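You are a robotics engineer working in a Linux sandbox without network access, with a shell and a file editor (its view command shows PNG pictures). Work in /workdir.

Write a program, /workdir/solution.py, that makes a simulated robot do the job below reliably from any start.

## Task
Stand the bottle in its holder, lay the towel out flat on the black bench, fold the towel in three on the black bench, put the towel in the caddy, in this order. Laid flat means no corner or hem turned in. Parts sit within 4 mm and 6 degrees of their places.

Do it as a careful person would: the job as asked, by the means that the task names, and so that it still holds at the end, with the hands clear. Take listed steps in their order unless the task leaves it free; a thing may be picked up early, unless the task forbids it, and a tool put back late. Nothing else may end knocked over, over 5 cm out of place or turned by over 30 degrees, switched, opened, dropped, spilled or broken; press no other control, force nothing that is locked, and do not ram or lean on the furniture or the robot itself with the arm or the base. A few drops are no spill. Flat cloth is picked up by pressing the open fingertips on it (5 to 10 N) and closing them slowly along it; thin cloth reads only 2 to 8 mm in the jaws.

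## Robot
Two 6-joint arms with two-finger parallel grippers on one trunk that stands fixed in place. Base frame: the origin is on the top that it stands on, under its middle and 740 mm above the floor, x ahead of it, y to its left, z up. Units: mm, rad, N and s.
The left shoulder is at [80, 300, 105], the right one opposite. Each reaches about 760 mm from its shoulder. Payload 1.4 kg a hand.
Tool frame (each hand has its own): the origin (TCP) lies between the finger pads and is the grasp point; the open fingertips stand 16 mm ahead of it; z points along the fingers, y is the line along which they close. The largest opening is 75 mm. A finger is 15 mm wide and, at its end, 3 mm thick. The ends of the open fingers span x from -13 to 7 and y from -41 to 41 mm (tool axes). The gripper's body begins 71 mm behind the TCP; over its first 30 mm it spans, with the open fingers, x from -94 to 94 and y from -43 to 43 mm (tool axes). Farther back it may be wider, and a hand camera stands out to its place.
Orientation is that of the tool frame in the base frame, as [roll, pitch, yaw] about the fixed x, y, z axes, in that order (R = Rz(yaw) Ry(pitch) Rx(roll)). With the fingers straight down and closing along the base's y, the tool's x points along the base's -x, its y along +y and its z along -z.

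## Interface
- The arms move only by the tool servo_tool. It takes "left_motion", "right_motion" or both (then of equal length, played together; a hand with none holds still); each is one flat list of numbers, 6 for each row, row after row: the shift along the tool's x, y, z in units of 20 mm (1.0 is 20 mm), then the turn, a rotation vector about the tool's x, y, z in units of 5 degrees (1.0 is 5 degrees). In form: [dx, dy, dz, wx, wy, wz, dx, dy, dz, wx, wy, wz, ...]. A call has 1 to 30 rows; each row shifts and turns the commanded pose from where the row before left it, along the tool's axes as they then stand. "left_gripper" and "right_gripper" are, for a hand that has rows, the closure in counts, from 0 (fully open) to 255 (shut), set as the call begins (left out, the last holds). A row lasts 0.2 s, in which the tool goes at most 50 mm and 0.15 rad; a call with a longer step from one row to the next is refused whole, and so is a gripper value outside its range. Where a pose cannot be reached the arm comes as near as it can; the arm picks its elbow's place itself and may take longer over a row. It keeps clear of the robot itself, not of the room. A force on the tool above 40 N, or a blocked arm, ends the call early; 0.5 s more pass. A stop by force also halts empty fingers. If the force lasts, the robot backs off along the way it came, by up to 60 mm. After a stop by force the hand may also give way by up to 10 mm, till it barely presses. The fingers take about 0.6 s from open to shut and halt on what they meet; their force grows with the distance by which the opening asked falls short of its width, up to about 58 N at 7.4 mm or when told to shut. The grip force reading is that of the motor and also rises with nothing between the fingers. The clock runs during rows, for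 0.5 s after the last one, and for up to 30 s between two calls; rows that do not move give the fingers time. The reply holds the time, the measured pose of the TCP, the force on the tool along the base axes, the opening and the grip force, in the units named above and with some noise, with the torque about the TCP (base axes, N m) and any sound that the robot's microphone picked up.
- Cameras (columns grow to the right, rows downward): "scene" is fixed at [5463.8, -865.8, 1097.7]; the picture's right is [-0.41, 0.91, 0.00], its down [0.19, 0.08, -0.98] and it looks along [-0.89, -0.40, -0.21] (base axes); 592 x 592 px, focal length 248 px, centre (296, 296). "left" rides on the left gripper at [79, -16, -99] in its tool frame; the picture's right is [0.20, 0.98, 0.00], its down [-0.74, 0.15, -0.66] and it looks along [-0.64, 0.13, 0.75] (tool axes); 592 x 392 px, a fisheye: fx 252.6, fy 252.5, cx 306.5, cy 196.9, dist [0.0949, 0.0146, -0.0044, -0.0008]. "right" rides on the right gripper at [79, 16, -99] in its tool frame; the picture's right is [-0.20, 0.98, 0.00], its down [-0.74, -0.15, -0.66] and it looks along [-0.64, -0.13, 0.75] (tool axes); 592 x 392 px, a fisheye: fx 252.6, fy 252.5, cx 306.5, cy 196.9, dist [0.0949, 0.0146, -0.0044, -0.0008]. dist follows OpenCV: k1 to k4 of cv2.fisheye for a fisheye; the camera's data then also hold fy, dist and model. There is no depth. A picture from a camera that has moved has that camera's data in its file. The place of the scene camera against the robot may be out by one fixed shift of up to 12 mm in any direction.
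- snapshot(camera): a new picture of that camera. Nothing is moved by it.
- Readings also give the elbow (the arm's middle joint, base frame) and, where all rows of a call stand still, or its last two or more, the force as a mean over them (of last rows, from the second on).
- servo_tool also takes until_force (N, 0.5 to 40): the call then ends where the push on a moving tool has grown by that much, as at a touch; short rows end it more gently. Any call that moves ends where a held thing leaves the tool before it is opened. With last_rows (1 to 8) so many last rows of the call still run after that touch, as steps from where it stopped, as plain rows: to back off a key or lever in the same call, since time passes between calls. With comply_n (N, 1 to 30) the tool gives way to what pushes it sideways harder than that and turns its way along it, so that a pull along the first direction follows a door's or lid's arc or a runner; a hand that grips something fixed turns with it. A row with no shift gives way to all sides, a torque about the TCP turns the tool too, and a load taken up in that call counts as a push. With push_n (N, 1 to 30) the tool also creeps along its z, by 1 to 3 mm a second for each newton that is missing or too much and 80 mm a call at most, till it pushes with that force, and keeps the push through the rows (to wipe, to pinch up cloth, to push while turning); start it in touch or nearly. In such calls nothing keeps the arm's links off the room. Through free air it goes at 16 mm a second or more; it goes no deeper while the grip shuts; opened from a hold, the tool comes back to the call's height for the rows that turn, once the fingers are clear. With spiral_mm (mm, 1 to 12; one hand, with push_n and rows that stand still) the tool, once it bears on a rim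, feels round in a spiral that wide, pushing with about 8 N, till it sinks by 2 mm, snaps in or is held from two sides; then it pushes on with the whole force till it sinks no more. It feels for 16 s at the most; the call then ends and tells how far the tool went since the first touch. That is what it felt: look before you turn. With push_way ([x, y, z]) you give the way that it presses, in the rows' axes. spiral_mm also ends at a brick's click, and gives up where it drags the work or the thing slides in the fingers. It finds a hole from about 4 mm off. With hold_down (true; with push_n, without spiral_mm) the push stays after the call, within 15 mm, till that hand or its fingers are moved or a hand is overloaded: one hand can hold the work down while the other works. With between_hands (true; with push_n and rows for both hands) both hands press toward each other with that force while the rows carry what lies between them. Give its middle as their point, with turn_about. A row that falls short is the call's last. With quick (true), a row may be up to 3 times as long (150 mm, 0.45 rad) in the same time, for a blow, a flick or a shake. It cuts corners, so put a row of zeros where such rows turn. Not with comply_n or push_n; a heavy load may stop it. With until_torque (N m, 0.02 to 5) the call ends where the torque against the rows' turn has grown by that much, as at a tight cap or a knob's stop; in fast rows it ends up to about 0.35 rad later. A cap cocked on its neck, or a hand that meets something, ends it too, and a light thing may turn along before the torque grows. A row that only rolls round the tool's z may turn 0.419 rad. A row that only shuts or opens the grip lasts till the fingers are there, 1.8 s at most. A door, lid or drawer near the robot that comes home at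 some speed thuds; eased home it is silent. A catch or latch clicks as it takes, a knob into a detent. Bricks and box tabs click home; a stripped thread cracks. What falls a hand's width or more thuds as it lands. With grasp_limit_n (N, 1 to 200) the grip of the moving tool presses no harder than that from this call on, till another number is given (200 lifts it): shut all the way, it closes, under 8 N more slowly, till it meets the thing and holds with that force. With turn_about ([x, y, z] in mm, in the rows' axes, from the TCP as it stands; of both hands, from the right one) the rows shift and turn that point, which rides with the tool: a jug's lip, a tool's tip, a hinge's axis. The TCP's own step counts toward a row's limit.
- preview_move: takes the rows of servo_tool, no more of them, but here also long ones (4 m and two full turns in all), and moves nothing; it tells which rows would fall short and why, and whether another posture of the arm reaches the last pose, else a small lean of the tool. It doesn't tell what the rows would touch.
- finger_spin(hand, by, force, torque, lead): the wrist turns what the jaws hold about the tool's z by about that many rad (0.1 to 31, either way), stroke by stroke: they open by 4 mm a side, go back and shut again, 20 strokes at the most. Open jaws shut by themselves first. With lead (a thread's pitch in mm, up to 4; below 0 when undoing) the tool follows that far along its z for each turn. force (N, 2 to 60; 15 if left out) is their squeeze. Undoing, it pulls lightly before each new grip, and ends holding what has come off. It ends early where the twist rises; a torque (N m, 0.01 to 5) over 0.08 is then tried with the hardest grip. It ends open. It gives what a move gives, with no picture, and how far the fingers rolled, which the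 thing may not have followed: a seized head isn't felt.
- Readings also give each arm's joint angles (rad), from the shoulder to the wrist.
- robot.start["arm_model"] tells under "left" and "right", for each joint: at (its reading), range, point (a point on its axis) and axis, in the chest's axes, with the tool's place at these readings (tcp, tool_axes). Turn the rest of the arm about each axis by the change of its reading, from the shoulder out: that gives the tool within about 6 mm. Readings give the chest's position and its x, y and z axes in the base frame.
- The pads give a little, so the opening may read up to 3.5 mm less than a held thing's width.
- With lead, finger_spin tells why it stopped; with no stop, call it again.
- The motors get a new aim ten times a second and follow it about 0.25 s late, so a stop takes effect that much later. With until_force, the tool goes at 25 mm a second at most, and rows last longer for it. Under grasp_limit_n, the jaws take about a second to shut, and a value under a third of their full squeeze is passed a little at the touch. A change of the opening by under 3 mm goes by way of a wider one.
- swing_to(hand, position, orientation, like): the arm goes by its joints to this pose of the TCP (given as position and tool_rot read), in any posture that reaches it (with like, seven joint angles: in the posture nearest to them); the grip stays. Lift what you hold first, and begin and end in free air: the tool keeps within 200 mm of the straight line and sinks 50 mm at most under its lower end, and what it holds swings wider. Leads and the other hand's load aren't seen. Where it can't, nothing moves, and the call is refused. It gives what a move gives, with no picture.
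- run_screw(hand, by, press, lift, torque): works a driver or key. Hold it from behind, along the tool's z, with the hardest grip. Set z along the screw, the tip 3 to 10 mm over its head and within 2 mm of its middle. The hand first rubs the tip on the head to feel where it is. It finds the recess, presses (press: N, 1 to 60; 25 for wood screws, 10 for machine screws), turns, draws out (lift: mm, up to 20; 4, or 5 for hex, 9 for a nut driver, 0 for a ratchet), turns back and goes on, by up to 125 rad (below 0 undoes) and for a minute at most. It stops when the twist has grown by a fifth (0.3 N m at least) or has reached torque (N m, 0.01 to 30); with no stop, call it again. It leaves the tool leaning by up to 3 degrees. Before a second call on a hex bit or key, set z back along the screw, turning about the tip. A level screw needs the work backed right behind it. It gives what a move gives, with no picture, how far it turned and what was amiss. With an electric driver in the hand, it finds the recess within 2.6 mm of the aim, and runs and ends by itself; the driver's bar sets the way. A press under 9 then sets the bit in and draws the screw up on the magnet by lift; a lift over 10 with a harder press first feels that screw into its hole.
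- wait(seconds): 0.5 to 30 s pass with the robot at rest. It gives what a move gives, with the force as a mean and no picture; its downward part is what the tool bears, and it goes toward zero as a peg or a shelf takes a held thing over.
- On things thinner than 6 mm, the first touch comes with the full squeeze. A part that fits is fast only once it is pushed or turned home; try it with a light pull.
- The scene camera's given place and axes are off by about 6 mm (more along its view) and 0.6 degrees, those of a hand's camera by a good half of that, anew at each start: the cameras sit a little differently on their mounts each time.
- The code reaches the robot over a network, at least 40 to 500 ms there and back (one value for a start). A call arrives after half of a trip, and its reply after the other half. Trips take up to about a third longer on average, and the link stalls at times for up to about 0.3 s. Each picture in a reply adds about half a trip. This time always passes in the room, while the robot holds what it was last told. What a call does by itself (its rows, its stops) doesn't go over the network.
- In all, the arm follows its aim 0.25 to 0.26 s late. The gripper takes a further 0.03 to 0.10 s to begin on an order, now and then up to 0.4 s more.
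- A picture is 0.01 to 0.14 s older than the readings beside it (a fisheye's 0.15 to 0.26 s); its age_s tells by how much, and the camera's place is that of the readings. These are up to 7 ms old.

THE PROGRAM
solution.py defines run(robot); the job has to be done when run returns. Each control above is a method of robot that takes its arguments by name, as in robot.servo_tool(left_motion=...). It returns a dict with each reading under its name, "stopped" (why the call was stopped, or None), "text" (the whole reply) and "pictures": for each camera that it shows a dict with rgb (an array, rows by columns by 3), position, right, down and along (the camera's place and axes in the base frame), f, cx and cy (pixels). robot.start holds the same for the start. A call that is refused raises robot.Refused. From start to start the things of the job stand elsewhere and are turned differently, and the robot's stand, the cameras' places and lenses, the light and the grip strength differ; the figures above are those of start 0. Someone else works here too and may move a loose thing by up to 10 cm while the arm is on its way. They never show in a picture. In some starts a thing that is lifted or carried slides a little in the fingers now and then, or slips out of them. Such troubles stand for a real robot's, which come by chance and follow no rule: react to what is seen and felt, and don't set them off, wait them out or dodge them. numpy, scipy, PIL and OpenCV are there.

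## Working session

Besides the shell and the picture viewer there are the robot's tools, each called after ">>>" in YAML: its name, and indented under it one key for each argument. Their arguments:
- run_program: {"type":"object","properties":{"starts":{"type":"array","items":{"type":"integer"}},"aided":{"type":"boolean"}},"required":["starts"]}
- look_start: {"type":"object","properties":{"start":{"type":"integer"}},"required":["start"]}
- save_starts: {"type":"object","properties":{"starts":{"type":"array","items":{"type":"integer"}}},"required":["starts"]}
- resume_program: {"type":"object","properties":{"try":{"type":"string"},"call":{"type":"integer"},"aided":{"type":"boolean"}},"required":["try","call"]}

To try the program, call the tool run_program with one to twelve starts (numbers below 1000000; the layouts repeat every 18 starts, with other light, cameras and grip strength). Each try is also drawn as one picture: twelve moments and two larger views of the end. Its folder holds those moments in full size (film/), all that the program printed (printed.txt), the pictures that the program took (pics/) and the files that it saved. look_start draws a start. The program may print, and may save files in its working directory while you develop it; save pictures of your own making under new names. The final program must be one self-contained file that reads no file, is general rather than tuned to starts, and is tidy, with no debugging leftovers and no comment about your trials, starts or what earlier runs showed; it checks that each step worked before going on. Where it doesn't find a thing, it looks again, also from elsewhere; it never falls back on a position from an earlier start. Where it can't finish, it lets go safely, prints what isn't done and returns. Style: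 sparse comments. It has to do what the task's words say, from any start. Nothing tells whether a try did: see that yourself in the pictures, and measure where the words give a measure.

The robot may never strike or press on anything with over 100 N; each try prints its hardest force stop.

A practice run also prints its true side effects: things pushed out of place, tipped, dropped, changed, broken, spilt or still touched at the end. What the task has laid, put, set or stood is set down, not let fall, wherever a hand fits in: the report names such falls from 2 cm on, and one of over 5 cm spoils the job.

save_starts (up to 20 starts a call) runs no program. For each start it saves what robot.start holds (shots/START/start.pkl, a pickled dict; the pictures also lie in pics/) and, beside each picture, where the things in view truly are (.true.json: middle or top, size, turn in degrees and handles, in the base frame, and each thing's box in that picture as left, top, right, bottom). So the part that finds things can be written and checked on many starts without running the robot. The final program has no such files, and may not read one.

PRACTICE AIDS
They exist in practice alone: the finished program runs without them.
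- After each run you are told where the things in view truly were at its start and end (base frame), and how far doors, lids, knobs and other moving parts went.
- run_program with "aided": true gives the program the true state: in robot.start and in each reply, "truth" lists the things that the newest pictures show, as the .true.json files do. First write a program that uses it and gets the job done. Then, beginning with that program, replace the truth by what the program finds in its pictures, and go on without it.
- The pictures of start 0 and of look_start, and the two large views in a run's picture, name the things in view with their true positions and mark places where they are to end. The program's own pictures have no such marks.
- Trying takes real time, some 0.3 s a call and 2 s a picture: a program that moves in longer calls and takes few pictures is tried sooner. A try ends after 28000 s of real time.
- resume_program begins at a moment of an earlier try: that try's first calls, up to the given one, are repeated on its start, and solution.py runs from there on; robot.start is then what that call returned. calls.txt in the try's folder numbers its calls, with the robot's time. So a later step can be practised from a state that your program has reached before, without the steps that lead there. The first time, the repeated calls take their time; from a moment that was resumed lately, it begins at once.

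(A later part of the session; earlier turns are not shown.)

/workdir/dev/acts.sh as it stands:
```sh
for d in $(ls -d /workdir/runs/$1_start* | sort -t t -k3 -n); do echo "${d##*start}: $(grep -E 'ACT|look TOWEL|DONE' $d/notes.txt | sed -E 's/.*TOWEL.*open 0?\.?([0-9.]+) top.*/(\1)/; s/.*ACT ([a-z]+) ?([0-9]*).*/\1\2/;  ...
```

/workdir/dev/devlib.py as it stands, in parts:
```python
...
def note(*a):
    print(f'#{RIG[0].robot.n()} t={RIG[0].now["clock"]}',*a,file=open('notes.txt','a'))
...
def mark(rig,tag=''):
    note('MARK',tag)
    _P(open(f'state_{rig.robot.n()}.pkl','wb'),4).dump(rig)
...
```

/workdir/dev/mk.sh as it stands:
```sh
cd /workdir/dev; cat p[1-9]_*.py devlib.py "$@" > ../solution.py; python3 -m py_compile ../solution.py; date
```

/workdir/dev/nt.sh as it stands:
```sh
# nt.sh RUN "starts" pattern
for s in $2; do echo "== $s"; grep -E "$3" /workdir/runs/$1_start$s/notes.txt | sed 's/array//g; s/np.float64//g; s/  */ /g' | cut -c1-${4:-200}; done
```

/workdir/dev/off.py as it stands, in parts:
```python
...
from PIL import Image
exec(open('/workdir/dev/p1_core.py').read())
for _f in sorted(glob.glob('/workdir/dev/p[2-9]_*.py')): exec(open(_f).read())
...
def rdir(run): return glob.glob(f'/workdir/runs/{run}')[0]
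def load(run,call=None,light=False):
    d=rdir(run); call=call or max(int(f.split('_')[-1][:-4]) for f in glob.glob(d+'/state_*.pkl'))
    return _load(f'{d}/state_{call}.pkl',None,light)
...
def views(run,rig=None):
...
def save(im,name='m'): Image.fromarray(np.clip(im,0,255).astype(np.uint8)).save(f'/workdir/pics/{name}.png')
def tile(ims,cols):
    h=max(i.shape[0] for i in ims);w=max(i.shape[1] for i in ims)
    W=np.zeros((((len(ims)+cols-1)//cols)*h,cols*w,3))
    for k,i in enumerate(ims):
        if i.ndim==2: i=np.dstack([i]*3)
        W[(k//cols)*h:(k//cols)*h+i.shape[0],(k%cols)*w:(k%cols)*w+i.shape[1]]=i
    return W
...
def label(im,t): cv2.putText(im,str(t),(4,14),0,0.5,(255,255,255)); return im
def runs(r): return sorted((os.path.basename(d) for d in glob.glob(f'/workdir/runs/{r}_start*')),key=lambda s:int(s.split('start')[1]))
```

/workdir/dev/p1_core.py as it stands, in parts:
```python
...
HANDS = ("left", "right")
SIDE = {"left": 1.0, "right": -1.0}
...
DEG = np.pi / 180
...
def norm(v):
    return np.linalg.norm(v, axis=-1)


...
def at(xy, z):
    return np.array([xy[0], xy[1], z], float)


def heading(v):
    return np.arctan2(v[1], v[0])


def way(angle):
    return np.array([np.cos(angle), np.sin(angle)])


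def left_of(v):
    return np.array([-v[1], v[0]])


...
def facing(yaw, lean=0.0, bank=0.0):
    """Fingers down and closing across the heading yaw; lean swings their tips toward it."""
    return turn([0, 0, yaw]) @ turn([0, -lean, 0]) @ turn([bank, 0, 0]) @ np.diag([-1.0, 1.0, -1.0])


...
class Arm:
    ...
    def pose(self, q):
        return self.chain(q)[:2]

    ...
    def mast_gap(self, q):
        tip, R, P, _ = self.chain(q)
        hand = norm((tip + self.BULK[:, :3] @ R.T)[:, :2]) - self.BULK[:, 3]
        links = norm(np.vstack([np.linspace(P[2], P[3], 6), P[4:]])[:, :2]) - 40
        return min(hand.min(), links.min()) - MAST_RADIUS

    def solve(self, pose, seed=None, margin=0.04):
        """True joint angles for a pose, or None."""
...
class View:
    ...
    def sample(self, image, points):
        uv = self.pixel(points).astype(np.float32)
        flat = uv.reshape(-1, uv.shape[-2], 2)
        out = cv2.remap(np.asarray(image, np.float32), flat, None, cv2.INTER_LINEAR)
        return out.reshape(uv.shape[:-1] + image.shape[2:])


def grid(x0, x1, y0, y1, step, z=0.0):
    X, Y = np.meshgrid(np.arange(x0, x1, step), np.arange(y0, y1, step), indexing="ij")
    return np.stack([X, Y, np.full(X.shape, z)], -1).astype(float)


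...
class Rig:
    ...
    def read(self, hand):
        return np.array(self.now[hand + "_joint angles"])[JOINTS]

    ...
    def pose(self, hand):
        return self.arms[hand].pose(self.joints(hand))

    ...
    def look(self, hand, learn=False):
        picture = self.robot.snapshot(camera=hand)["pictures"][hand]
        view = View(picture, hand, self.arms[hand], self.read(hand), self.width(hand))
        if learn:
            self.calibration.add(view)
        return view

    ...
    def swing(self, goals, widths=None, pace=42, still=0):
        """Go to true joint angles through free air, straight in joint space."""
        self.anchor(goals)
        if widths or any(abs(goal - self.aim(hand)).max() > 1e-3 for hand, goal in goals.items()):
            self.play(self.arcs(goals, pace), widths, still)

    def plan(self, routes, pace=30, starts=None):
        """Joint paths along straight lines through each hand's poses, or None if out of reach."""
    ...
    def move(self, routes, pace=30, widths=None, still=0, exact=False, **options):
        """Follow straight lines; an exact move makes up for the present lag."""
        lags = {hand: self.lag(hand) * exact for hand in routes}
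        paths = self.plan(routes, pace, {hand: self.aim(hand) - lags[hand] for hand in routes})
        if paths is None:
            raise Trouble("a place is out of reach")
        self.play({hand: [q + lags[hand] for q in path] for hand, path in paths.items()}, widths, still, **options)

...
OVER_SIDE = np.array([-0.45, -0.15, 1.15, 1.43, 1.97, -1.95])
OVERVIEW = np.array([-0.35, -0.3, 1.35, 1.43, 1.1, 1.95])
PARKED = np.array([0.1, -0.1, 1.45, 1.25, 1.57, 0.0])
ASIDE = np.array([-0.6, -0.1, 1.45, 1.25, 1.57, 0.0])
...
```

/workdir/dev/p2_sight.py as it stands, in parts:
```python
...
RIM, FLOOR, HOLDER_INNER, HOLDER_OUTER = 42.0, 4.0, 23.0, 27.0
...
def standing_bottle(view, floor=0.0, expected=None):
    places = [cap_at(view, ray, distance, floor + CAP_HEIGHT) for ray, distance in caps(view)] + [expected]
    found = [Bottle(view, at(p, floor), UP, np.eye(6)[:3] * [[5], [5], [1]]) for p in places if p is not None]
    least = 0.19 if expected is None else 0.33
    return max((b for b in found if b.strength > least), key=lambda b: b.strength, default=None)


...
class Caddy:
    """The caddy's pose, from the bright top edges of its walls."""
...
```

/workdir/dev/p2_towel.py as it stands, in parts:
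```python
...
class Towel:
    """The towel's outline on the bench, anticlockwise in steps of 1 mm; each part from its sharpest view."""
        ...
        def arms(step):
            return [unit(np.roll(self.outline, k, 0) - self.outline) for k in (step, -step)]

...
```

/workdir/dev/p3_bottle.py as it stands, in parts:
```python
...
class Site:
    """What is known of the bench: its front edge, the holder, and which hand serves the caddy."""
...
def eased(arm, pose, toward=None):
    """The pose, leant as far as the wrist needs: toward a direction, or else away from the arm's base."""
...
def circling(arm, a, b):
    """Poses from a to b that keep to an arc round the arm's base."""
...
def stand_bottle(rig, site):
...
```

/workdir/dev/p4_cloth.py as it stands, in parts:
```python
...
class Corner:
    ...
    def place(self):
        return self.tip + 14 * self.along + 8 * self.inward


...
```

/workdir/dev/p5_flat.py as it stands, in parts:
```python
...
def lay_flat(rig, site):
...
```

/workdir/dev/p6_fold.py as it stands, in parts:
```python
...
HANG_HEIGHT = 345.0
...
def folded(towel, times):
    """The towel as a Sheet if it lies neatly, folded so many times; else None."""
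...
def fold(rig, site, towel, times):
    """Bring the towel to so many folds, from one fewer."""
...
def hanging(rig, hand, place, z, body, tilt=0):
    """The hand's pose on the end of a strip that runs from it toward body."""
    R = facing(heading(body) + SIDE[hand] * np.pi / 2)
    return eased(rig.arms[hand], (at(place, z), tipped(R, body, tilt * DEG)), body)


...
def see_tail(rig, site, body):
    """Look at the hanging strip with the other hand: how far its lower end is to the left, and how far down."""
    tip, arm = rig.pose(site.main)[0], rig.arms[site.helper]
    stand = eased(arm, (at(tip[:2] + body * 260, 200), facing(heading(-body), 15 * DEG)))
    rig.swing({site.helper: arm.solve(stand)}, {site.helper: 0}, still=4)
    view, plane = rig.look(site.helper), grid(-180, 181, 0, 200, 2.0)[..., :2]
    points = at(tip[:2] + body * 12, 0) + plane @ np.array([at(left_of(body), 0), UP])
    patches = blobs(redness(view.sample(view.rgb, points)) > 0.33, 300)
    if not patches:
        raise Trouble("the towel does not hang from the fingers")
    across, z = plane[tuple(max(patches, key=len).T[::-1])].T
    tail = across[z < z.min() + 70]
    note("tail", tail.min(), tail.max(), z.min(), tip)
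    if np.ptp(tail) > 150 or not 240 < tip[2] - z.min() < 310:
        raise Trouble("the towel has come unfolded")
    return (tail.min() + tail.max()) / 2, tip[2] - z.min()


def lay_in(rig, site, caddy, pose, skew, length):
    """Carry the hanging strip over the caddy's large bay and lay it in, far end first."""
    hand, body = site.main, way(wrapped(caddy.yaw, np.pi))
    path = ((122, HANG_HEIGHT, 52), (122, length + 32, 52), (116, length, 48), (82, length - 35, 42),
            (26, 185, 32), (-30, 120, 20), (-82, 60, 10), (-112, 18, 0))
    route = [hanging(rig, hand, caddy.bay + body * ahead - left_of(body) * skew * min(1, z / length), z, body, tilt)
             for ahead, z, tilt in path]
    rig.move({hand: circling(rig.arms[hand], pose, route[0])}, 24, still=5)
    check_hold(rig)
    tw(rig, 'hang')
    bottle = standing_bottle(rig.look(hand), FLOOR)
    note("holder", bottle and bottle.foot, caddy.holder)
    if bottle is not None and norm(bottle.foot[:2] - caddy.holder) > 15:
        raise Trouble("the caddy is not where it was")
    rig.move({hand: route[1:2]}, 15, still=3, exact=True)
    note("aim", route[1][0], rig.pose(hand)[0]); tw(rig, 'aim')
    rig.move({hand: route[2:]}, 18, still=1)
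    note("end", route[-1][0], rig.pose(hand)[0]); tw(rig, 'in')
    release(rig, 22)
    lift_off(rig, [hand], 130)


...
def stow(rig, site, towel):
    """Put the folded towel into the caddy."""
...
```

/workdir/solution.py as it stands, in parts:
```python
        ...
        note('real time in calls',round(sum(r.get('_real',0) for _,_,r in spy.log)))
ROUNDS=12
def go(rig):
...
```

View /workdir/pics/m.png

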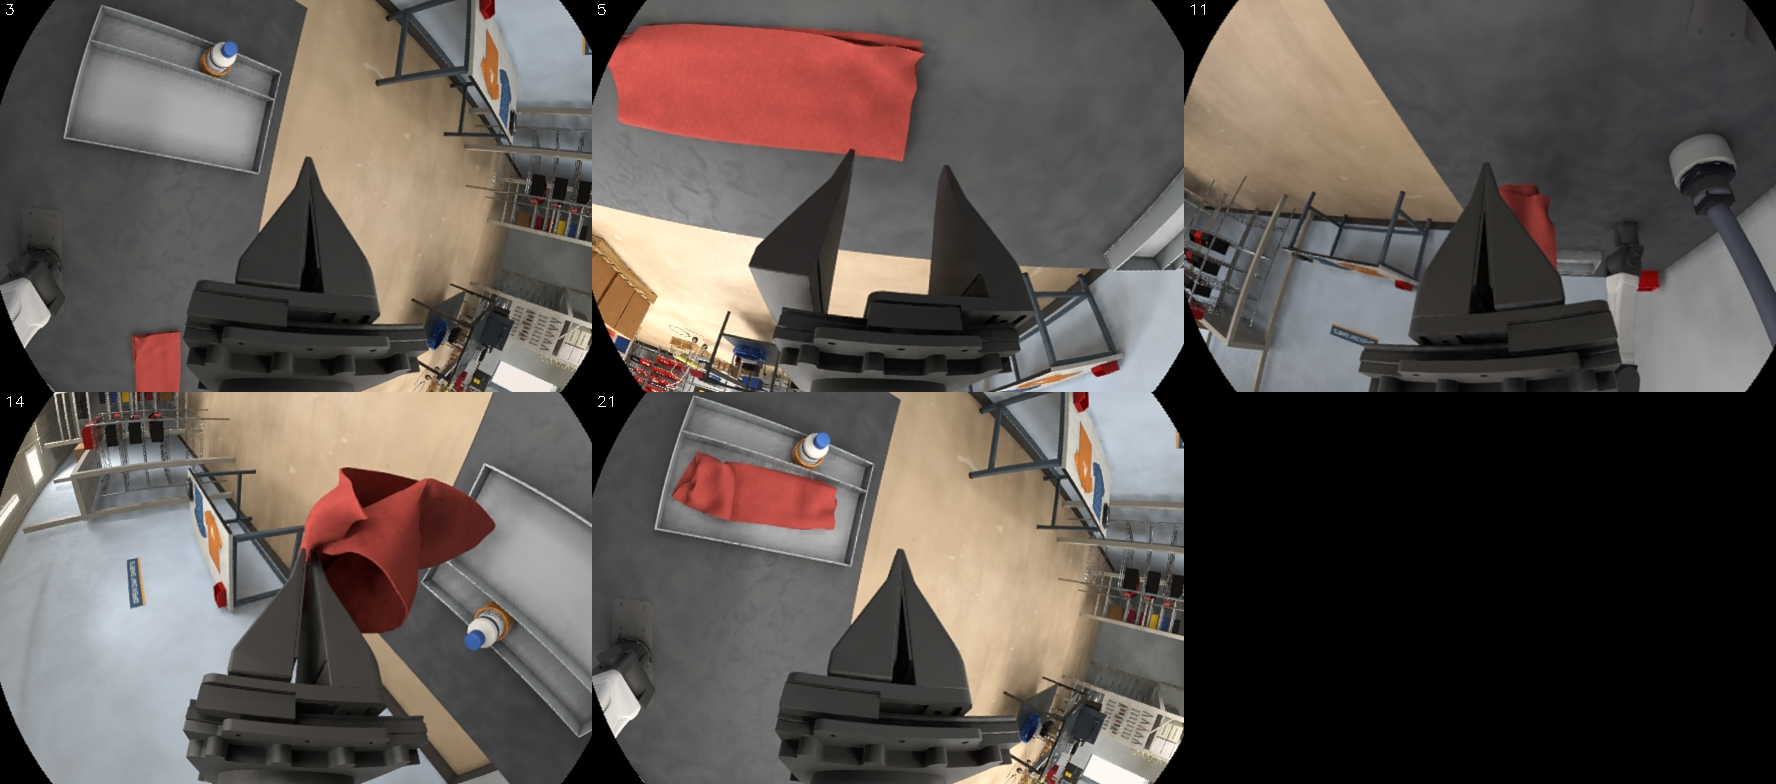

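```bash
cd /workdir/dev; python3 - <<'E'
s=open('p6_fold.py').read()
s=s.replace("facing(heading(-body), 15 * DEG)","facing(heading(-body), 55 * DEG)").replace("body * 260, 200)","body * 220, 210)")
s=s.replace("grid(-180, 181, 0, 200, 2.0)","grid(-180, 181, 0, 170, 2.0)")
s=s.replace('''((122, HANG_HEIGHT, 52), (122, length + 32, 52), (116, length, 48), (82, length - 35, 42),
            (26, 185, 32), (-30, 120, 20), (-82, 60, 10), (-112, 18, 0))''','''((138, HANG_HEIGHT, 52), (138, length + 32, 52), (132, length, 48), (96, length - 38, 42),
            (30, 185, 32), (-38, 120, 20), (-102, 60, 10), (-138, 16, 0))''')
open('p6_fold.py','w').write(s)
E
cat > q.py <<'E'
from off import *
rig=load('047_start17',light=True)
for h in HANDS[:1]:
  arm=rig.arms[h]
  for x in (200,277,380):
    for dy in (-40,0,40):
      body=np.array([0,SIDE[h]]); tip=np.array([x,-SIDE[h]*22+dy])
      p0=(at(tip+body*220,210),facing(heading(-body),55*DEG))
      try:
        st=eased(arm,p0); q=arm.solve(st); print(h,x,dy,st[1][:,2]*100,q/DEG,round(arm.mast_gap(q)))
      except Trouble as e: print(h,x,dy,e)
print(arm.limits/DEG)
for s in range(18):
    T=[]
    for f in glob.glob(f'/workdir/shots/{s}/pics/*.true.json'):
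        j=json.load(open(f)); T+= j if isinstance(j,list) else j.get('things',[])
    c=[t for t in T if t['name']=='caddy' and 'top' in t]
    if not c: print(s,'none',{t['name'] for t in T}); continue
    bay=np.array(c[0]['top'][:2]); hand='left' if bay[1]>0 else 'right'; body=way(0); length=280
    path = ((138, HANG_HEIGHT, 52), (138, length + 32, 52), (132, length, 48), (96, length - 38, 42),(30, 185, 32), (-38, 120, 20), (-102, 60, 10), (-138, 16, 0))
    res=[]
    for sk in (-35,0,35):
      try:
        route=[hanging(rig,hand,bay+body*a-left_of(body)*sk*min(1,z/length),z,body,t) for a,z,t in path]
        b0=np.array([0,-SIDE[hand]]); pose=hanging(rig,hand,np.array([277,SIDE[hand]*22]),HANG_HEIGHT,b0,52)
        arm=rig.arms[hand]
        P=rig.plan({hand:circling(arm,pose,route[0])+route[1:]},24,{hand:arm.solve(pose)})
        res.append((P is not None,[int(r[1][1,2]*100) for r in route],[int(r[1][0,2]*100) for r in route][-3:]) if sk==0 else P is not None)
      except Trouble as e: res.append(str(e))
    print(s,bay,c[0]['yaw'],res)
E
python3 q.py
```

```text
left 200 -40 a place is out of reach
left 200 0 a place is out of reach
left 200 40 a place is out of reach
left 277 -40 [  2.5 -83.5 -54.9] [  4.  -13.5 104.3  81.   33.8 -82.6] 215
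left 277 0 a place is out of reach
left 277 40 a place is out of reach
left 380 -40 [  2.7 -83.1 -55.5] [  2.9   9.1  82.5  81.7  34.1 -84.7] 231
left 380 0 [ 13.3 -86.2 -49. ] [  -6.3    3.7   91.2   81.    29.6 -101.1] 229
left 380 40 a place is out of reach
[[-148.  173.]
 [ -88.  118.]
 [   2.  175.]
 [ -88.   88.]
 [   2.  178.]
 [-118.  118.]]
0 [315. 600.] 90.0 [True, (True, [0, 0, 0, 0, 0, 0, 0, 0], [34, 17, 0]), True]
1 [265. 500.] 90.0 [True, (True, [0, 0, 0, 0, 0, 0, 0, 0], [34, 17, 0]), True]
2 [ 135. -600.] -90.0 [True, (True, [0, 0, 0, 0, -5, 0, 0, 0], [34, 17, 0]), True]
3 [215. 550.] 90.0 [True, (True, [0, 0, 0, 0, 0, 0, 0, 0], [34, 17, 0]), True]
4 [315. 550.] 90.0 [True, (True, [0, 0, 0, 0, 0, 0, 0, 0], [34, 17, 0]), True]
5 [ 135. -600.] -90.0 [True, (True, [0, 0, 0, 0, -5, 0, 0, 0], [34, 17, 0]), True]
6 [315. 450.] 90.0 [True, (True, [0, 0, 0, 0, 0, 0, 0, 0], [34, 17, 0]), True]
7 [215. 550.] 90.0 [True, (True, [0, 0, 0, 0, 0, 0, 0, 0], [34, 17, 0]), True]
8 [265. 600.] 90.0 [True, (True, [0, 0, 0, 0, 0, 0, 0, 0], [34, 17, 0]), True]
9 [265. 500.] 90.0 [True, (True, [0, 0, 0, 0, 0, 0, 0, 0], [34, 17, 0]), True]
10 [265. 600.] 90.0 [True, (True, [0, 0, 0, 0, 0, 0, 0, 0], [34, 17, 0]), True]
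11 [265. 600.] 90.0 [True, (True, [0, 0, 0, 0, 0, 0, 0, 0], [34, 17, 0]), True]
12 [265. 600.] 90.0 [True, (True, [0, 0, 0, 0, 0, 0, 0, 0], [34, 17, 0]), True]
13 [315. 600.] 90.0 [True, (True, [0, 0, 0, 0, 0, 0, 0, 0], [34, 17, 0]), True]
14 [265. 600.] 90.0 [True, (True, [0, 0, 0, 0, 0, 0, 0, 0], [34, 17, 0]), True]
15 [265. 600.] 90.0 [True, (True, [0, 0, 0, 0, 0, 0, 0, 0], [34, 17, 0]), True]
16 [265. 600.] 90.0 [True, (True, [0, 0, 0, 0, 0, 0, 0, 0], [34, 17, 0]), True]
17 [265. 600.] 90.0 [True, (True, [0, 0, 0, 0, 0, 0, 0, 0], [34, 17, 0]), True]
```

```bash
cd /workdir/dev; cat > q.py <<'E'
from off import *
from scipy.optimize import minimize
rig=load('047_start17',light=True)
V=views('047_start17',rig); v=V[0]; arm=v.arm
dist=cv2.distanceTransform(np.pad(v.free,1).astype(np.uint8),cv2.DIST_L2,3)[1:-1,1:-1]
P=np.array([(x,y,z) for x in (130,205,280,355,430) for y in (-50,30) for z in (40,110,170)],float)
def ev(q):
    v.read=q; v.place(); m=v.sample(dist,P[None])[0]
    tip,R=arm.pose(q)
    c=-min(m.min(),25)-0.1*np.minimum(m,25).mean()+abs(v.eye[0]-280)*0.3+0.05*abs(v.eye[2]-230)+0.04*abs(v.eye[1]-340)+max(0,190-tip[1])+max(0,170-tip[2])+3*norm(q-ASIDE)
    c+=100*np.maximum(0,np.maximum(arm.limits[:,0]+0.1-q,q-arm.limits[:,1]+0.1)).sum()
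    return c,m.min(),v.eye,tip
rng=np.random.default_rng(0); res=[]
for k in range(25):
    r=minimize(lambda q:ev(q)[0],ASIDE+rng.normal(size=6)*[0.4,0.4,0.4,0.2,0.7,1.0],method='Nelder-Mead',options=dict(maxfev=900)); res.append((r.fun,r.x))
np.set_printoptions(precision=2)
for f,q in sorted(res,key=lambda r:r[0])[:8]: print(round(f,1),q,*ev(q)[1:])
E
python3 q.py
```

```text
-18.2 [-0.69 -0.21  2.51  1.14  0.27  1.56] 25.009062 [280.   355.47 266.25] [302.5  258.63 170.78]
1.8 [-0.21 -0.06  1.69  0.97  1.81  0.05] 0.0 [280. 340. 230.] [384.82 414.23 178.41]
1.8 [-0.24  0.1   1.57  1.21  0.92 -0.42] 0.0 [280. 340. 230.] [389.35 281.05 173.3 ]
2.0 [-0.06 -0.09  1.73  0.95  1.46 -0.44] 0.0 [280. 340. 230.] [404.45 318.28 176.01]
2.1 [-0.48 -0.17  1.84  0.87  1.47  0.38] 0.0 [280.   339.78 230.07] [370.87 425.41 170.37]
2.1 [-0.28  0.05  1.56  1.2   1.85  0.2 ] 0.0 [280.  340.  241.5] [357.39 429.38 170.  ]
2.4 [-0.19  0.2   1.45  1.39  0.97 -0.46] 0.0 [280.   338.24 243.59] [375.09 274.3  170.  ]
2.4 [-0.38 -0.21  1.8   0.97  1.95  0.5 ] 0.0 [280. 340. 230.] [335.32 461.75 189.26]
```

```bash
cd /workdir/dev; python3 - <<'E'
s=open('p6_fold.py').read()
a=s.index("    tip, arm = rig.pose(site.main)[0], rig.arms[site.helper]"); b=s.index("    view, plane = rig.look(site.helper)")
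s=s[:a]+'''    rig.swing({site.helper: ACROSS}, {site.helper: 0}, still=4)
    tip = rig.pose(site.main)[0]
'''+s[b:]
s=s.replace("    across, z = plane[","    across, z = plane[")
s=s.replace('''    rig.move({hand: circling(rig.arms[hand], pose, route[0])}, 24, still=5)
''','''    rig.swing({site.helper: ASIDE})
    rig.move({hand: circling(rig.arms[hand], pose, route[0])}, 24, still=5)
''')
open('p6_fold.py','w').write(s)
s=open('p1_core.py').read()
s=s.replace("PARKED = np.array(","ACROSS = np.array([-0.69, -0.21, 2.51, 1.14, 0.27, 1.56])\nPARKED = np.array(")
open('p1_core.py','w').write(s)
E
cat > t8.py <<'E'
ROUNDS=12
def go(rig):
    if rig.stage is None:
        rig.site=Site(rig); mark(rig,'surveyed')
        stand_bottle(rig,rig.site); mark(rig,'bottle')
    site=rig.site
    done=-1
    if rig.stage=='look':
        towel=Towel(site.views)
        done=max([k for k in (1,2) if folded(towel,k)]+[-1])
    if done<0: towel=lay_flat(rig,site)
    for k in (1,2):
        if done<k: towel=fold(rig,site,towel,k)
    stow(rig,site,towel)
    note("ACT DONE")
    rig.swing(dict.fromkeys(HANDS,PARKED))
E
sed -i 's/^ROUNDS=12/ROUNDS=16/' t8.py; sh mk.sh t8.py; df -h /workdir | tail -1
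```

```text
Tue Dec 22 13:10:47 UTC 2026
/dev/vda        252G  4.9G   77G   6% /
```

>>> run_program:
  starts: [0,1,2,3,4,5,6,7,8,9,10,12]
  aided: true

```text
start 0: the program ran to its end; ended at 276 s after 210 calls; force stops 0; side effects: none; picture: runs/049_start0/film.png
truly, at the start (base frame, mm): towel middle [386.0, -12.0, 12.0], its own corners [[404.0, -58.0, 2.0], [459.0, -6.0, 1.0], [274.0, 15.0, 1.0], [295.0, -132.0, 1.0]], 36% lying open; black bench top [175.0, 300.0, 0.0], turned 90.0 degrees; caddy top [315.0, 600.0, 4.0], turned 90.0 degrees; caddy middle [315.0, 630.0, 21.0], turned 90.0 degrees
truly, at the end (base frame, mm): lens cleaner bottle middle [354.0, 708.0, 57.0], turned -64.0 degrees; towel middle [295.0, 5.0, 2.0], its own corners [[149.0, -137.0, 9.0], [164.0, 138.0, 10.0], [442.0, 149.0, 9.0], [431.0, -141.0, 15.0]], 96% lying open; black bench top [175.0, 300.0, 0.0], turned 90.0 degrees; caddy top [315.0, 600.0, 4.0], turned 90.0 degrees
ed (out of reach)
letting go: a move was stopped (out of reach)
laying the towel out: a move was stopped (out of reach)
letting go: a move was stopped (out of reach)
letting go: a move was stopped (out of reach)
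letting go: a move was stopped (out of reach)
letting go: a move was stopped (out of reach)
laying the towel out: a move was stopped (out of reach)
letting go: a move was stopped (out of reach)
letting go: a move was stopped (out of reach)
letting go: a move was stopped (out of reach)
letting go: a move was stopped (out of reach)
laying the towel out: a move was stopped (out of reach)
letting go: a move was stopped (out of reach)
letting go: a move was stopped (out of reach)
letting go: a move was stopped (out of reach)
letting go: a move was stopped (out of reach)
laying the towel out: a move was stopped (out of reach)
letting go: a move was stopped (out of reach)
letting go: a move was stopped (out of reach)
letting go: a move was stopped (out of reach)
letting go: a move was stopped (out of reach)
laying the towel out: a move was stopped (out of reach)
letting go: a move was stopped (out of reach)
letting go: a move was stopped (out of reach)
letting go: a move was stopped (out of reach)
letting go: a move was stopped (out of reach)
laying the towel out: a move was stopped (out of reach)
letting go: a move was stopped (out of reach)
letting go: a move was stopped (out of reach)
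letting go: a move was stopped (out of reach)
letting go: a move was stopped (out of reach)
laying the towel out: a move was stopped (out of reach)
letting go: a move was stopped (out of reach)
letting go: a move was stopped (out of reach)
letting go: a move was stopped (out of reach)
letting go: a move was stopped (out of reach)
laying the towel out: a move was stopped (out of reach)
letting go: a move was stopped (out of reach)
letting go: a move was stopped (out of reach)
letting go: a move was stopped (out of reach)
letting go: a move was stopped (out of reach)
laying the towel out: a move was stopped (out of reach)
letting go: a move was stopped (out of reach)
letting go: a move was stopped (out of reach)
letting go: a move was stopped (out of reach)
letting go: a move was stopped (out of reach)
laying the towel out: a move was stopped (out of reach)
letting go: a move was stopped (out of reach)
letting go: a move was stopped (out of reach)
letting go: a move was stopped (out of reach)
letting go: a move was stopped (out of reach)
TROUBLE the towel does not lie flat

start 1: the program ran to its end; ended at 429 s after 227 calls; force stops 0; side effects: none; picture: runs/049_start1/film.png
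truly, at the start (base frame, mm): lens cleaner bottle middle [81.0, -135.0, 53.0], turned 73.0 degrees; towel middle [292.0, -38.0, 18.0], its own corners [[319.0, -73.0, 4.0], [369.0, -13.0, 1.0], [189.0, 4.0, 1.0], [198.0, -153.0, 1.0]], 30% lying open; caddy top [265.0, 500.0, 4.0], turned 90.0 degrees; caddy middle [265.0, 530.0, 21.0], turned 90.0 degrees
truly, at the end (base frame, mm): lens cleaner bottle middle [304.0, 608.0, 57.0], turned -174.0 degrees; towel middle [254.0, 496.0, 11.0], its own corners [[410.0, 518.0, 5.0], [134.0, 529.0, 16.0], [104.0, 451.0, 9.0], [387.0, 466.0, 21.0]], 34% lying open; black bench top [125.0, 200.0, 0.0], turned 90.0 degrees; caddy top [265.0, 500.0, 4.0], turned 90.0 degrees; caddy middle [265.0, 530.0, 21.0], turned 90.0 degrees
bottle: a move was stopped (stopped in row 4 (left hand): the held thing left the tool; the commanded pose is now the measured one)

start 2: the program ran to its end; ended at 482 s after 251 calls; force stops 0; side effects: none; picture: runs/049_start2/film.png
truly, at the start (base frame, mm): lens cleaner bottle middle [423.0, 70.0, 53.0], turned 75.0 degrees; towel middle [119.0, -116.0, 14.0], its own corners [[84.0, -51.0, 1.0], [49.0, -119.0, 1.0], [236.0, -140.0, 1.0], [206.0, -3.0, 1.0]], 35% lying open; black bench top [275.0, -300.0, 0.0], turned -90.0 degrees; caddy top [135.0, -600.0, 4.0], turned -90.0 degrees; caddy middle [135.0, -630.0, 21.0], turned -90.0 degrees
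truly, at the end (base frame, mm): lens cleaner bottle middle [94.0, -708.0, 57.0], turned -58.0 degrees; towel middle [123.0, -607.0, 14.0], its own corners [[269.0, -596.0, 5.0], [-15.0, -567.0, 11.0], [-30.0, -563.0, 24.0], [259.0, -558.0, 20.0]], 34% lying open; black bench top [275.0, -300.0, 0.0], turned -90.0 degrees; caddy top [135.0, -599.0, 4.0], turned -90.0 degrees; caddy middle [135.0, -630.0, 21.0], turned -90.0 degrees
TROUBLE DEV not in caddy

start 3: the program ran to its end; ended at 565 s after 292 calls; force stops 0; side effects: none; picture: runs/049_start3/film.png
truly, at the start (base frame, mm): towel middle [292.0, -21.0, 15.0], its own corners [[326.0, -70.0, 3.0], [370.0, -13.0, 1.0], [182.0, 22.0, 1.0], [166.0, -104.0, 1.0]], 35% lying open; black bench top [75.0, 250.0, 0.0], turned 90.0 degrees; caddy top [215.0, 550.0, 4.0], turned 90.0 degrees; caddy middle [215.0, 580.0, 21.0], turned 90.0 degrees
truly, at the end (base frame, mm): lens cleaner bottle middle [255.0, 657.0, 57.0], turned 15.0 degrees; towel middle [272.0, 3.0, 2.0], its own corners [[130.0, -145.0, 12.0], [127.0, 146.0, 10.0], [417.0, 154.0, 1.0], [419.0, -141.0, 1.0]], 99% lying open; black bench top [75.0, 250.0, 0.0], turned 90.0 degrees; caddy top [215.0, 549.0, 4.0], turned 90.0 degrees
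laying the towel out: a move was stopped (stopped in row 7 (right hand): the held thing left the tool; the commanded pose is now the measured one)
TROUBLE the towel does not lie flat

start 4: the program ran to its end; ended at 540 s after 267 calls; force stops 0; side effects: none; picture: runs/049_start4/film.png
truly, at the start (base frame, mm): lens cleaner bottle middle [220.0, -204.0, 53.0], turned -42.0 degrees; towel middle [311.0, 50.0, 12.0], its own corners [[397.0, -31.0, 1.0], [381.0, 57.0, 1.0], [199.0, 90.0, 1.0], [199.0, -56.0, 1.0]], 40% lying open; black bench top [175.0, 250.0, 0.0], turned 90.0 degrees; caddy top [315.0, 550.0, 4.0], turned 90.0 degrees; caddy middle [315.0, 580.0, 21.0], turned 90.0 degrees
truly, at the end (base frame, mm): lens cleaner bottle middle [356.0, 659.0, 57.0], turned 77.0 degrees; towel middle [302.0, 564.0, 13.0], its own corners [[447.0, 532.0, 5.0], [170.0, 540.0, 21.0], [144.0, 525.0, 33.0], [431.0, 492.0, 5.0]], 39% lying open; black bench top [175.0, 250.0, 0.0], turned 90.0 degrees; caddy top [315.0, 550.0, 4.0], turned 90.0 degrees; caddy middle [315.0, 580.0, 21.0], turned 90.0 degrees
laying the towel out: an edge of the towel is out of reach
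laying the towel out: an edge of the towel is out of reach

start 5: the program ran to its end; ended at 521 s after 244 calls; force stops 0; side effects: none; picture: runs/049_start5/film.png
truly, at the start (base frame, mm): lens cleaner bottle middle [422.0, 44.0, 53.0], turned -133.0 degrees; towel middle [147.0, -73.0, 16.0], its own corners [[115.0, -23.0, 3.0], [58.0, -72.0, 1.0], [248.0, -126.0, 1.0], [253.0, 22.0, 2.0]], 34% lying open; black bench top [275.0, -300.0, 0.0], turned -90.0 degrees; caddy top [135.0, -600.0, 4.0], turned -90.0 degrees; caddy middle [135.0, -630.0, 21.0], turned -90.0 degrees
truly, at the end (base frame, mm): lens cleaner bottle middle [94.0, -707.0, 57.0], turned 95.0 degrees; towel middle [121.0, -609.0, 8.0], its own corners [[272.0, -569.0, 17.0], [-11.0, -563.0, 25.0], [-17.0, -635.0, 7.0], [260.0, -647.0, 13.0]], 35% lying open; black bench top [275.0, -300.0, 0.0], turned -90.0 degrees; caddy top [135.0, -599.0, 4.0], turned -90.0 degrees; caddy middle [135.0, -630.0, 21.0], turned -90.0 degrees
laying the towel out: a move was stopped (stopped in row 30 (left hand): the arm was blocked (arm near the other arm); the commanded pose is now the measured one)
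TROUBLE DEV not in caddy

start 6: the program ran to its end; ended at 473 s after 228 calls; force stops 0; side effects: none; picture: runs/049_start6/film.png
truly, at the start (base frame, mm): towel middle [366.0, -135.0, 15.0], its own corners [[430.0, -158.0, 12.0], [433.0, -81.0, 1.0], [221.0, -106.0, 1.0], [310.0, -275.0, 2.0]], 33% lying open; black bench top [175.0, 150.0, 0.0], turned 90.0 degrees; caddy top [315.0, 450.0, 4.0], turned 90.0 degrees; caddy middle [315.0, 480.0, 21.0], turned 90.0 degrees
truly, at the end (base frame, mm): lens cleaner bottle middle [354.0, 558.0, 57.0], turned -40.0 degrees; towel middle [301.0, 456.0, 9.0], its own corners [[450.0, 416.0, 14.0], [162.0, 401.0, 11.0], [162.0, 453.0, 14.0], [443.0, 508.0, 19.0]], 35% lying open; black bench top [175.0, 150.0, 0.0], turned 90.0 degrees; caddy top [315.0, 449.0, 4.0], turned 90.0 degrees; caddy middle [315.0, 480.0, 21.0], turned 90.0 degrees
bottle: a move was stopped (stopped in row 9 (right hand): the held thing left the tool; the commanded pose is now the measured one)
laying the towel out: a move was stopped (stopped in row 1 (left hand): the arm was blocked (forearm on the other arm); the commanded pose is now the measured one)

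start 7: the program ran to its end; ended at 447 s after 211 calls; force stops 0; side effects: none; picture: runs/049_start7/film.png
truly, at the start (base frame, mm): towel middle [239.0, -34.0, 13.0], its own corners [[261.0, -75.0, 6.0], [328.0, -27.0, 1.0], [154.0, 84.0, 3.0], [114.0, -118.0, 1.0]], 34% lying open; black bench top [75.0, 250.0, 0.0], turned 90.0 degrees; caddy top [215.0, 550.0, 4.0], turned 90.0 degrees; caddy middle [215.0, 580.0, 21.0], turned 90.0 degrees
truly, at the end (base frame, mm): lens cleaner bottle middle [254.0, 658.0, 57.0], turned -73.0 degrees; towel middle [200.0, 553.0, 9.0], its own corners [[344.0, 514.0, 30.0], [73.0, 534.0, 36.0], [50.0, 575.0, 5.0], [345.0, 565.0, 10.0]], 39% lying open; black bench top [75.0, 250.0, 0.0], turned 90.0 degrees; caddy top [215.0, 549.0, 4.0], turned 90.0 degrees; caddy middle [215.0, 580.0, 21.0], turned 90.0 degrees
bottle: a move was stopped (stopped in row 12 (right hand): the held thing left the tool; the commanded pose is now the measured one)

start 8: the program ran to its end; ended at 432 s after 207 calls; force stops 0; side effects: none; picture: runs/049_start8/film.png
truly, at the start (base frame, mm): towel middle [210.0, 61.0, 14.0], its own corners [[244.0, 12.0, 9.0], [291.0, 69.0, 1.0], [102.0, 110.0, 1.0], [118.0, -50.0, 1.0]], 35% lying open; black bench top [125.0, 300.0, 0.0], turned 90.0 degrees; caddy top [265.0, 600.0, 4.0], turned 90.0 degrees; caddy middle [265.0, 630.0, 21.0], turned 90.0 degrees
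truly, at the end (base frame, mm): lens cleaner bottle middle [305.0, 708.0, 57.0], turned 122.0 degrees; towel middle [234.0, 608.0, 9.0], its own corners [[384.0, 646.0, 6.0], [94.0, 635.0, 5.0], [102.0, 549.0, 33.0], [383.0, 585.0, 25.0]], 35% lying open; black bench top [125.0, 300.0, 0.0], turned 90.0 degrees; caddy top [265.0, 599.0, 4.0], turned 90.0 degrees; caddy middle [265.0, 630.0, 21.0], turned 90.0 degrees

start 9: the program ran to its end; ended at 368 s after 231 calls; force stops 0; side effects: none; picture: runs/049_start9/film.png
truly, at the start (base frame, mm): towel middle [326.0, -79.0, 15.0], its own corners [[346.0, -102.0, 1.0], [410.0, -74.0, 1.0], [229.0, -32.0, 1.0], [194.0, -166.0, 1.0]], 36% lying open; black bench top [125.0, 200.0, 0.0], turned 90.0 degrees; caddy top [265.0, 500.0, 4.0], turned 90.0 degrees; caddy middle [265.0, 530.0, 21.0], turned 90.0 degrees
truly, at the end (base frame, mm): lens cleaner bottle middle [304.0, 608.0, 57.0], turned -154.0 degrees; towel middle [301.0, 4.0, 2.0], its own corners [[158.0, -141.0, 14.0], [167.0, 142.0, 11.0], [452.0, 149.0, 4.0], [433.0, -145.0, 17.0]], 97% lying open; black bench top [125.0, 200.0, 0.0], turned 90.0 degrees; caddy top [265.0, 500.0, 4.0], turned 90.0 degrees; caddy middle [265.0, 530.0, 21.0], turned 90.0 degrees
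ed (out of reach)
letting go: a move was stopped (out of reach)
laying the towel out: a move was stopped (out of reach)
letting go: a move was stopped (out of reach)
letting go: a move was stopped (out of reach)
letting go: a move was stopped (out of reach)
letting go: a move was stopped (out of reach)
laying the towel out: a move was stopped (out of reach)
letting go: a move was stopped (out of reach)
letting go: a move was stopped (out of reach)
letting go: a move was stopped (out of reach)
letting go: a move was stopped (out of reach)
laying the towel out: a move was stopped (out of reach)
letting go: a move was stopped (out of reach)
letting go: a move was stopped (out of reach)
letting go: a move was stopped (out of reach)
letting go: a move was stopped (out of reach)
laying the towel out: a move was stopped (out of reach)
letting go: a move was stopped (out of reach)
letting go: a move was stopped (out of reach)
letting go: a move was stopped (out of reach)
letting go: a move was stopped (out of reach)
laying the towel out: a move was stopped (out of reach)
letting go: a move was stopped (out of reach)
letting go: a move was stopped (out of reach)
letting go: a move was stopped (out of reach)
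letting go: a move was stopped (out of reach)
laying the towel out: a move was stopped (out of reach)
letting go: a move was stopped (out of reach)
letting go: a move was stopped (out of reach)
letting go: a move was stopped (out of reach)
letting go: a move was stopped (out of reach)
laying the towel out: a move was stopped (out of reach)
letting go: a move was stopped (out of reach)
letting go: a move was stopped (out of reach)
letting go: a move was stopped (out of reach)
letting go: a move was stopped (out of reach)
laying the towel out: a move was stopped (out of reach)
letting go: a move was stopped (out of reach)
letting go: a move was stopped (out of reach)
letting go: a move was stopped (out of reach)
letting go: a move was stopped (out of reach)
laying the towel out: a move was stopped (out of reach)
letting go: a move was stopped (out of reach)
letting go: a move was stopped (out of reach)
letting go: a move was stopped (out of reach)
letting go: a move was stopped (out of reach)
laying the towel out: a move was stopped (out of reach)
letting go: a move was stopped (out of reach)
letting go: a move was stopped (out of reach)
letting go: a move was stopped (out of reach)
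letting go: a move was stopped (out of reach)
TROUBLE the towel does not lie flat

start 10: the program ran to its end; ended at 418 s after 186 calls; force stops 0; side effects: none; picture: runs/049_start10/film.png
truly, at the start (base frame, mm): towel middle [262.0, 47.0, 19.0], its own corners [[283.0, 6.0, 5.0], [338.0, 62.0, 1.0], [159.0, 78.0, 1.0], [157.0, -60.0, 1.0]], 33% lying open; black bench top [125.0, 300.0, 0.0], turned 90.0 degrees; caddy top [265.0, 600.0, 4.0], turned 90.0 degrees; caddy middle [265.0, 630.0, 21.0], turned 90.0 degrees
truly, at the end (base frame, mm): lens cleaner bottle middle [304.0, 708.0, 57.0], turned -99.0 degrees; towel middle [260.0, 604.0, 11.0], its own corners [[415.0, 566.0, 5.0], [119.0, 566.0, 12.0], [101.0, 582.0, 9.0], [389.0, 553.0, 14.0]], 35% lying open; black bench top [125.0, 300.0, 0.0], turned 90.0 degrees; caddy top [265.0, 599.0, 4.0], turned 90.0 degrees

start 12: the program ran to its end; ended at 471 s after 243 calls; force stops 0; side effects: none; picture: runs/049_start12/film.png
truly, at the start (base frame, mm): towel middle [307.0, 32.0, 16.0], its own corners [[383.0, -1.0, 1.0], [369.0, 74.0, 1.0], [154.0, 51.0, 2.0], [284.0, -107.0, 1.0]], 35% lying open; black bench top [125.0, 300.0, 0.0], turned 90.0 degrees; caddy top [265.0, 600.0, 4.0], turned 90.0 degrees; caddy middle [265.0, 630.0, 21.0], turned 90.0 degrees
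truly, at the end (base frame, mm): lens cleaner bottle middle [304.0, 709.0, 57.0], turned 140.0 degrees; towel middle [253.0, 599.0, 8.0], its own corners [[397.0, 555.0, 21.0], [107.0, 571.0, 27.0], [112.0, 632.0, 7.0], [391.0, 623.0, 19.0]], 36% lying open; black bench top [125.0, 300.0, 0.0], turned 90.0 degrees; caddy top [265.0, 599.0, 4.0], turned 90.0 degrees
```

```bash
cd /workdir/dev; sh acts.sh 049; cat > bay.py <<'E'
# bay.py RUN cols: the last view of the caddy from above
from off import *
ims=[]
for run in runs(sys.argv[1]):
    txt=open(rdir(run)+'/notes.txt').read()
    if 'MARK bay' not in txt: continue
    V=views(run); 
    v=[v for v in V if abs(v.read-OVER_SIDE)[1:].max()<0.1][-1]
    c=Caddy([v],standing_bottle(v,FLOOR).foot[:2])
    G=grid(c.bay[0]-190,c.bay[0]+190,c.bay[1]-110,c.bay[1]+110,0.66,10)
    im=np.ascontiguousarray(np.swapaxes(v.sample(v.rgb,G),0,1)[::-1]).clip(0,255).astype(np.uint8)
    ims.append(label(im,run))
save(tile(ims,int(sys.argv[2])))
E
python3 bay.py 049 3; sh nt.sh 049 "1 2 4 5 6 7 8 10 12" "tail|lifted|aim TOWEL|in TOWEL| bay | end|folded 2"
```

```text
0: (36) open (93) again59 
1: (3) open (92) again61 (97) flatten12 (97) flatten10 (97) flatten9 (97) flat fold1 (68) fold2 (34) stow (34) DONE 
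2: (35) open (95) flatten13 (95) flatten10 (96) nudge10 (96) nudge14 (95) again28 (98) flatten9 (98) flatten9 (99) flatten14 (99) flatten10 (99) nudge9 (99) flat fold1 (66) fold2 (33) stow (34) 
3: (35) open (39) open (84) again62 (99) flatten20 (99) flatten14 (99) flatten13 (99) nudge13 (99) again15 (97) flatten14 (97) flatten14 (98) flatten10 (98) flatten9 (98) nudge9 (98) again12 (98) flatten10 (99) flatten8 
4: (4) open (88) wipe22 (88) wipe22 (88) again22 (98) flatten11 (98) flatten10 (98) flatten8 (98) nudge8 (98) wipe9 (97) flat fold1 (65) fold2 (33) stow (39) DONE 
5: (34) open (86) again67 (95) flatten13 (97) flatten11 (97) flatten9 (97) flatten9 (97) nudge9 (96) nudge9 (97) wipe9 (97) nudge9 (96) wipe9 (97) flat fold1 (65) fold2 (34) stow (35) 
6: (33) open (95) flatten14 (98) flatten12 (98) flatten9 (98) nudge9 (98) wipe9 (98) flat fold1 (69) fold2 (36) stow (35) DONE 
7: (34) open (97) flatten12 (96) flatten12 (98) flatten11 (98) nudge10 (96) wipe18 (98) flatten9 (98) flat fold1 (64) fold2 (35) stow (39) DONE 
8: (35) open (92) again57 (99) flatten10 (99) flatten9 (99) flat fold1 (65) fold2 (33) stow (35) DONE 
9: (36) open (93) again51 
10: (33) open (91) again56 (98) flatten8 (98) flatten8 (98) flatten8 (99) flat fold1 (64) fold2 (36) stow (35) DONE 
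12: (35) open (95) flatten19 (98) flatten8 (98) nudge7 (98) nudge10 (97) wipe12 (99) flatten8 (1.0) flatten11 (1.0) nudge11 (1.0) wipe15 (1.0) flat fold1 (65) fold2 (36) stow (36) DONE 
== 1
#205 t=364.8 folded 2 96 7.5
#205 t=364.8 folded 2 96 7.5
#210 t=378.4 end -12.558880897719035 ((-50.458558163856324), (50.85090067510201))
#214 t=389.2 lifted TOWEL [[361, 56, 61], [327, 44, 330], [270, 45, 329], [302, 11, 87]] open 0.1 top 352.0
#216 t=395.0 tail -18.0 102.0 58.0 [297.4 27.2 340.1]
#220 t=408.5 aim TOWEL [[413, 519, 33], [395, 489, 305], [368, 437, 308], [422, 452, 62]] open 0.1 top 326.0
#221 t=414.3 end [114.1 499.5 16. ] [117.7 500. 19. ]
#221 t=414.3 in TOWEL [[410, 518, 5], [139, 527, 16], [106, 461, 41], [387, 466, 22]] open 0.33 top 41.0
#226 t=425.1 bay [-152.8 -57. ] [139.7 57.8]
#227 t=428.8 MARK end
== 2
#229 t=420.9 folded 2 92 3.1
#229 t=420.9 folded 2 92 3.1
#234 t=433.6 end -14.014003601814121 ((-50.94617733281198), (49.65061375875616))
#238 t=444.0 lifted TOWEL [[314, -23, 64], [283, -35, 340], [279, -49, 360], [278, -32, 86]] open 0.09 top 360.0
#240 t=449.8 tail -62.0 44.0 38.0 [319.4 -32. 340.6]
#245 t=465.5 aim TOWEL [[269, -582, 62], [263, -557, 335], [245, -554, 354], [288, -539, 85]] open 0.1 top 354.0
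#246 t=471.5 end [ -16.6 -602.7 16. ] [ -15.7 -604. 18.9]
#246 t=471.5 in TOWEL [[269, -596, 5], [-6, -567, 24], [14, -563, 45], [259, -558, 19]] open 0.33 top 46.0
#251 t=482.2 bay [-135.5 -45.4] [115. 68.4]
#251 t=482.2 MARK end
== 4
#244 t=467.3 folded 2 91 3.1
#244 t=467.3 folded 2 91 3.1
#249 t=482.2 end -12.987431520908569 ((-46.33641843091347), (45.079717512798965))
#253 t=494.6 lifted TOWEL [[306, 31, 57], [287, 21, 337], [305, 47, 365], [270, 41, 87]] open 0.09 top 365.0
#255 t=500.7 tail -40.0 70.0 48.0 [313.8 25.1 343.9]
#260 t=517.5 aim TOWEL [[471, 524, 38], [462, 519, 316], [442, 527, 353], [457, 489, 66]] open 0.09 top 353.0
#261 t=523.9 end [182.4 549.9 16. ] [188.6 552.1 23. ]
#261 t=523.9 in TOWEL [[447, 532, 5], [186, 530, 14], [187, 531, 59], [431, 492, 5]] open 0.37 top 59.0
#266 t=535.9 bay [-168.5 -57.6] [136.3 76.7]
#267 t=540.3 MARK end
== 5
#222 t=454.2 folded 2 95 6.0
#222 t=454.2 folded 2 95 6.0
#227 t=468.1 end -12.726493032272732 ((-51.92917629624365), (53.71074945370395))
#231 t=479.8 lifted TOWEL [[253, -35, 81], [282, -66, 327], [338, -31, 333], [329, -17, 76]] open 0.08 top 345.0
#233 t=485.7 tail -34.0 56.0 56.0 [296.6 -39.2 338.6]
#238 t=502.6 aim TOWEL [[301, -561, 67], [250, -585, 310], [271, -645, 317], [300, -643, 62]] open 0.09 top 330.0
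#239 t=508.6 end [ -21.5 -599.3 16. ] [ -17.3 -601.2 20.2]
#239 t=508.6 in TOWEL [[272, -568, 17], [-10, -569, 26], [-2, -633, 15], [260, -647, 13]] open 0.35 top 38.0
#244 t=520.0 bay [-133.9 -42.4] [115.5 65.2]
#244 t=520.0 MARK end
== 6
#206 t=404.7 folded 2 100 3.6
#206 t=404.7 folded 2 100 3.6
#211 t=418.8 end -21.503234850125438 ((-55.582647723234395), (50.0683037615915))
#215 t=430.9 lifted TOWEL [[248, -9, 90], [259, 41, 312], [290, 12, 331], [306, -61, 86]] open 0.07 top 338.0
#217 t=436.8 tail -46.0 46.0 52.0 [304.8 13.4 338.2]
#221 t=451.2 aim TOWEL [[486, 423, 58], [426, 416, 302], [454, 453, 312], [520, 492, 60]] open 0.08 top 325.0
#222 t=457.4 end [196.9 450.7 16. ] [203.1 450.7 19.5]
#222 t=457.4 in TOWEL [[449, 415, 15], [159, 412, 14], [181, 453, 14], [442, 508, 20]] open 0.34 top 31.0
#227 t=468.6 bay [-157.6 -50.3] [124.9 64.1]
#228 t=472.6 MARK end
== 7
#188 t=378.3 folded 2 97 5.9
#188 t=378.3 folded 2 97 5.9
#193 t=392.3 end -11.163574340024365 ((-54.201791239721985), (53.626296289202706))
#197 t=403.8 lifted TOWEL [[220, -17, 83], [258, 35, 347], [309, 31, 333], [294, -3, 66]] open 0.1 top 347.0
#199 t=409.8 tail -70.0 26.0 48.0 [275.6 20.6 338.8]
#204 t=425.5 aim TOWEL [[399, 501, 78], [335, 554, 337], [341, 600, 320], [385, 577, 60]] open 0.11 top 337.0
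#205 t=431.8 end [ 74.5 552. 16. ] [ 76.6 553.4 19. ]
#205 t=431.8 in TOWEL [[344, 514, 30], [82, 534, 35], [66, 577, 28], [345, 565, 10]] open 0.37 top 35.0
#210 t=443.0 bay [-160.3 -52.4] [134.2 69.4]
#211 t=447.1 MARK end
== 8
#184 t=360.4 folded 2 92 4.8
#184 t=360.4 folded 2 92 4.8
#189 t=374.8 end -15.564512228028029 ((-48.93428109020716), (49.53121129854841))
#193 t=387.2 lifted TOWEL [[333, -3, 72], [317, 23, 324], [251, 71, 343], [268, 18, 77]] open 0.09 top 345.0
#195 t=393.2 tail -30.0 52.0 62.0 [292.6 26. 339.7]
#200 t=410.5 aim TOWEL [[405, 654, 43], [394, 623, 300], [373, 546, 322], [416, 584, 44]] open 0.09 top 322.0
#201 t=416.5 end [134.1 597.9 16. ] [137.9 600.4 21.6]
#201 t=416.5 in TOWEL [[383, 646, 6], [122, 632, 15], [117, 554, 43], [382, 585, 25]] open 0.34 top 43.0
#206 t=427.9 bay [-169.5 -47.3] [115.9 71.5]
#207 t=432.1 MARK end
== 10
#163 t=344.7 folded 2 99 5.3
#163 t=344.7 folded 2 99 5.3
#168 t=359.6 end -15.491480607883734 ((-49.493706442912426), (55.13519698058528))
#172 t=372.0 lifted TOWEL [[291, 26, 67], [296, 59, 325], [303, 58, 338], [275, 36, 99]] open 0.1 top 354.0
#174 t=378.1 tail -50.0 50.0 38.0 [326.3 39.2 345.5]
#179 t=394.9 aim TOWEL [[424, 558, 65], [378, 579, 321], [382, 584, 333], [418, 540, 99]] open 0.11 top 350.0
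#180 t=401.1 end [139.7 602.4 16. ] [144.2 604.5 22.1]
#180 t=401.1 in TOWEL [[415, 566, 5], [123, 564, 24], [119, 580, 31], [388, 553, 14]] open 0.35 top 40.0
#185 t=412.9 bay [-155.6 -44.8] [146.8 60.6]
#186 t=417.4 MARK end
== 12
#220 t=406.4 folded 2 103 5.1
#220 t=406.4 folded 2 103 5.1
#225 t=419.5 end -12.746323078383131 ((-54.43477520805972), (55.865059610165595))
#229 t=430.2 lifted TOWEL [[258, -28, 86], [283, 30, 340], [326, 19, 326], [327, -16, 87]] open 0.09 top 352.0
#231 t=436.0 tail -52.0 42.0 54.0 [304.2 16.7 341.6]
#236 t=451.3 aim TOWEL [[442, 548, 73], [374, 592, 321], [394, 629, 308], [439, 619, 71]] open 0.11 top 333.0
#237 t=457.3 end [115.3 605.6 16. ] [120.6 604.6 17.9]
#237 t=457.3 in TOWEL [[397, 554, 21], [114, 583, 38], [122, 627, 8], [391, 623, 19]] open 0.36 top 38.0
#242 t=467.8 bay [-159.2 -50.7] [135.1 56. ]
#243 t=471.4 MARK end
```

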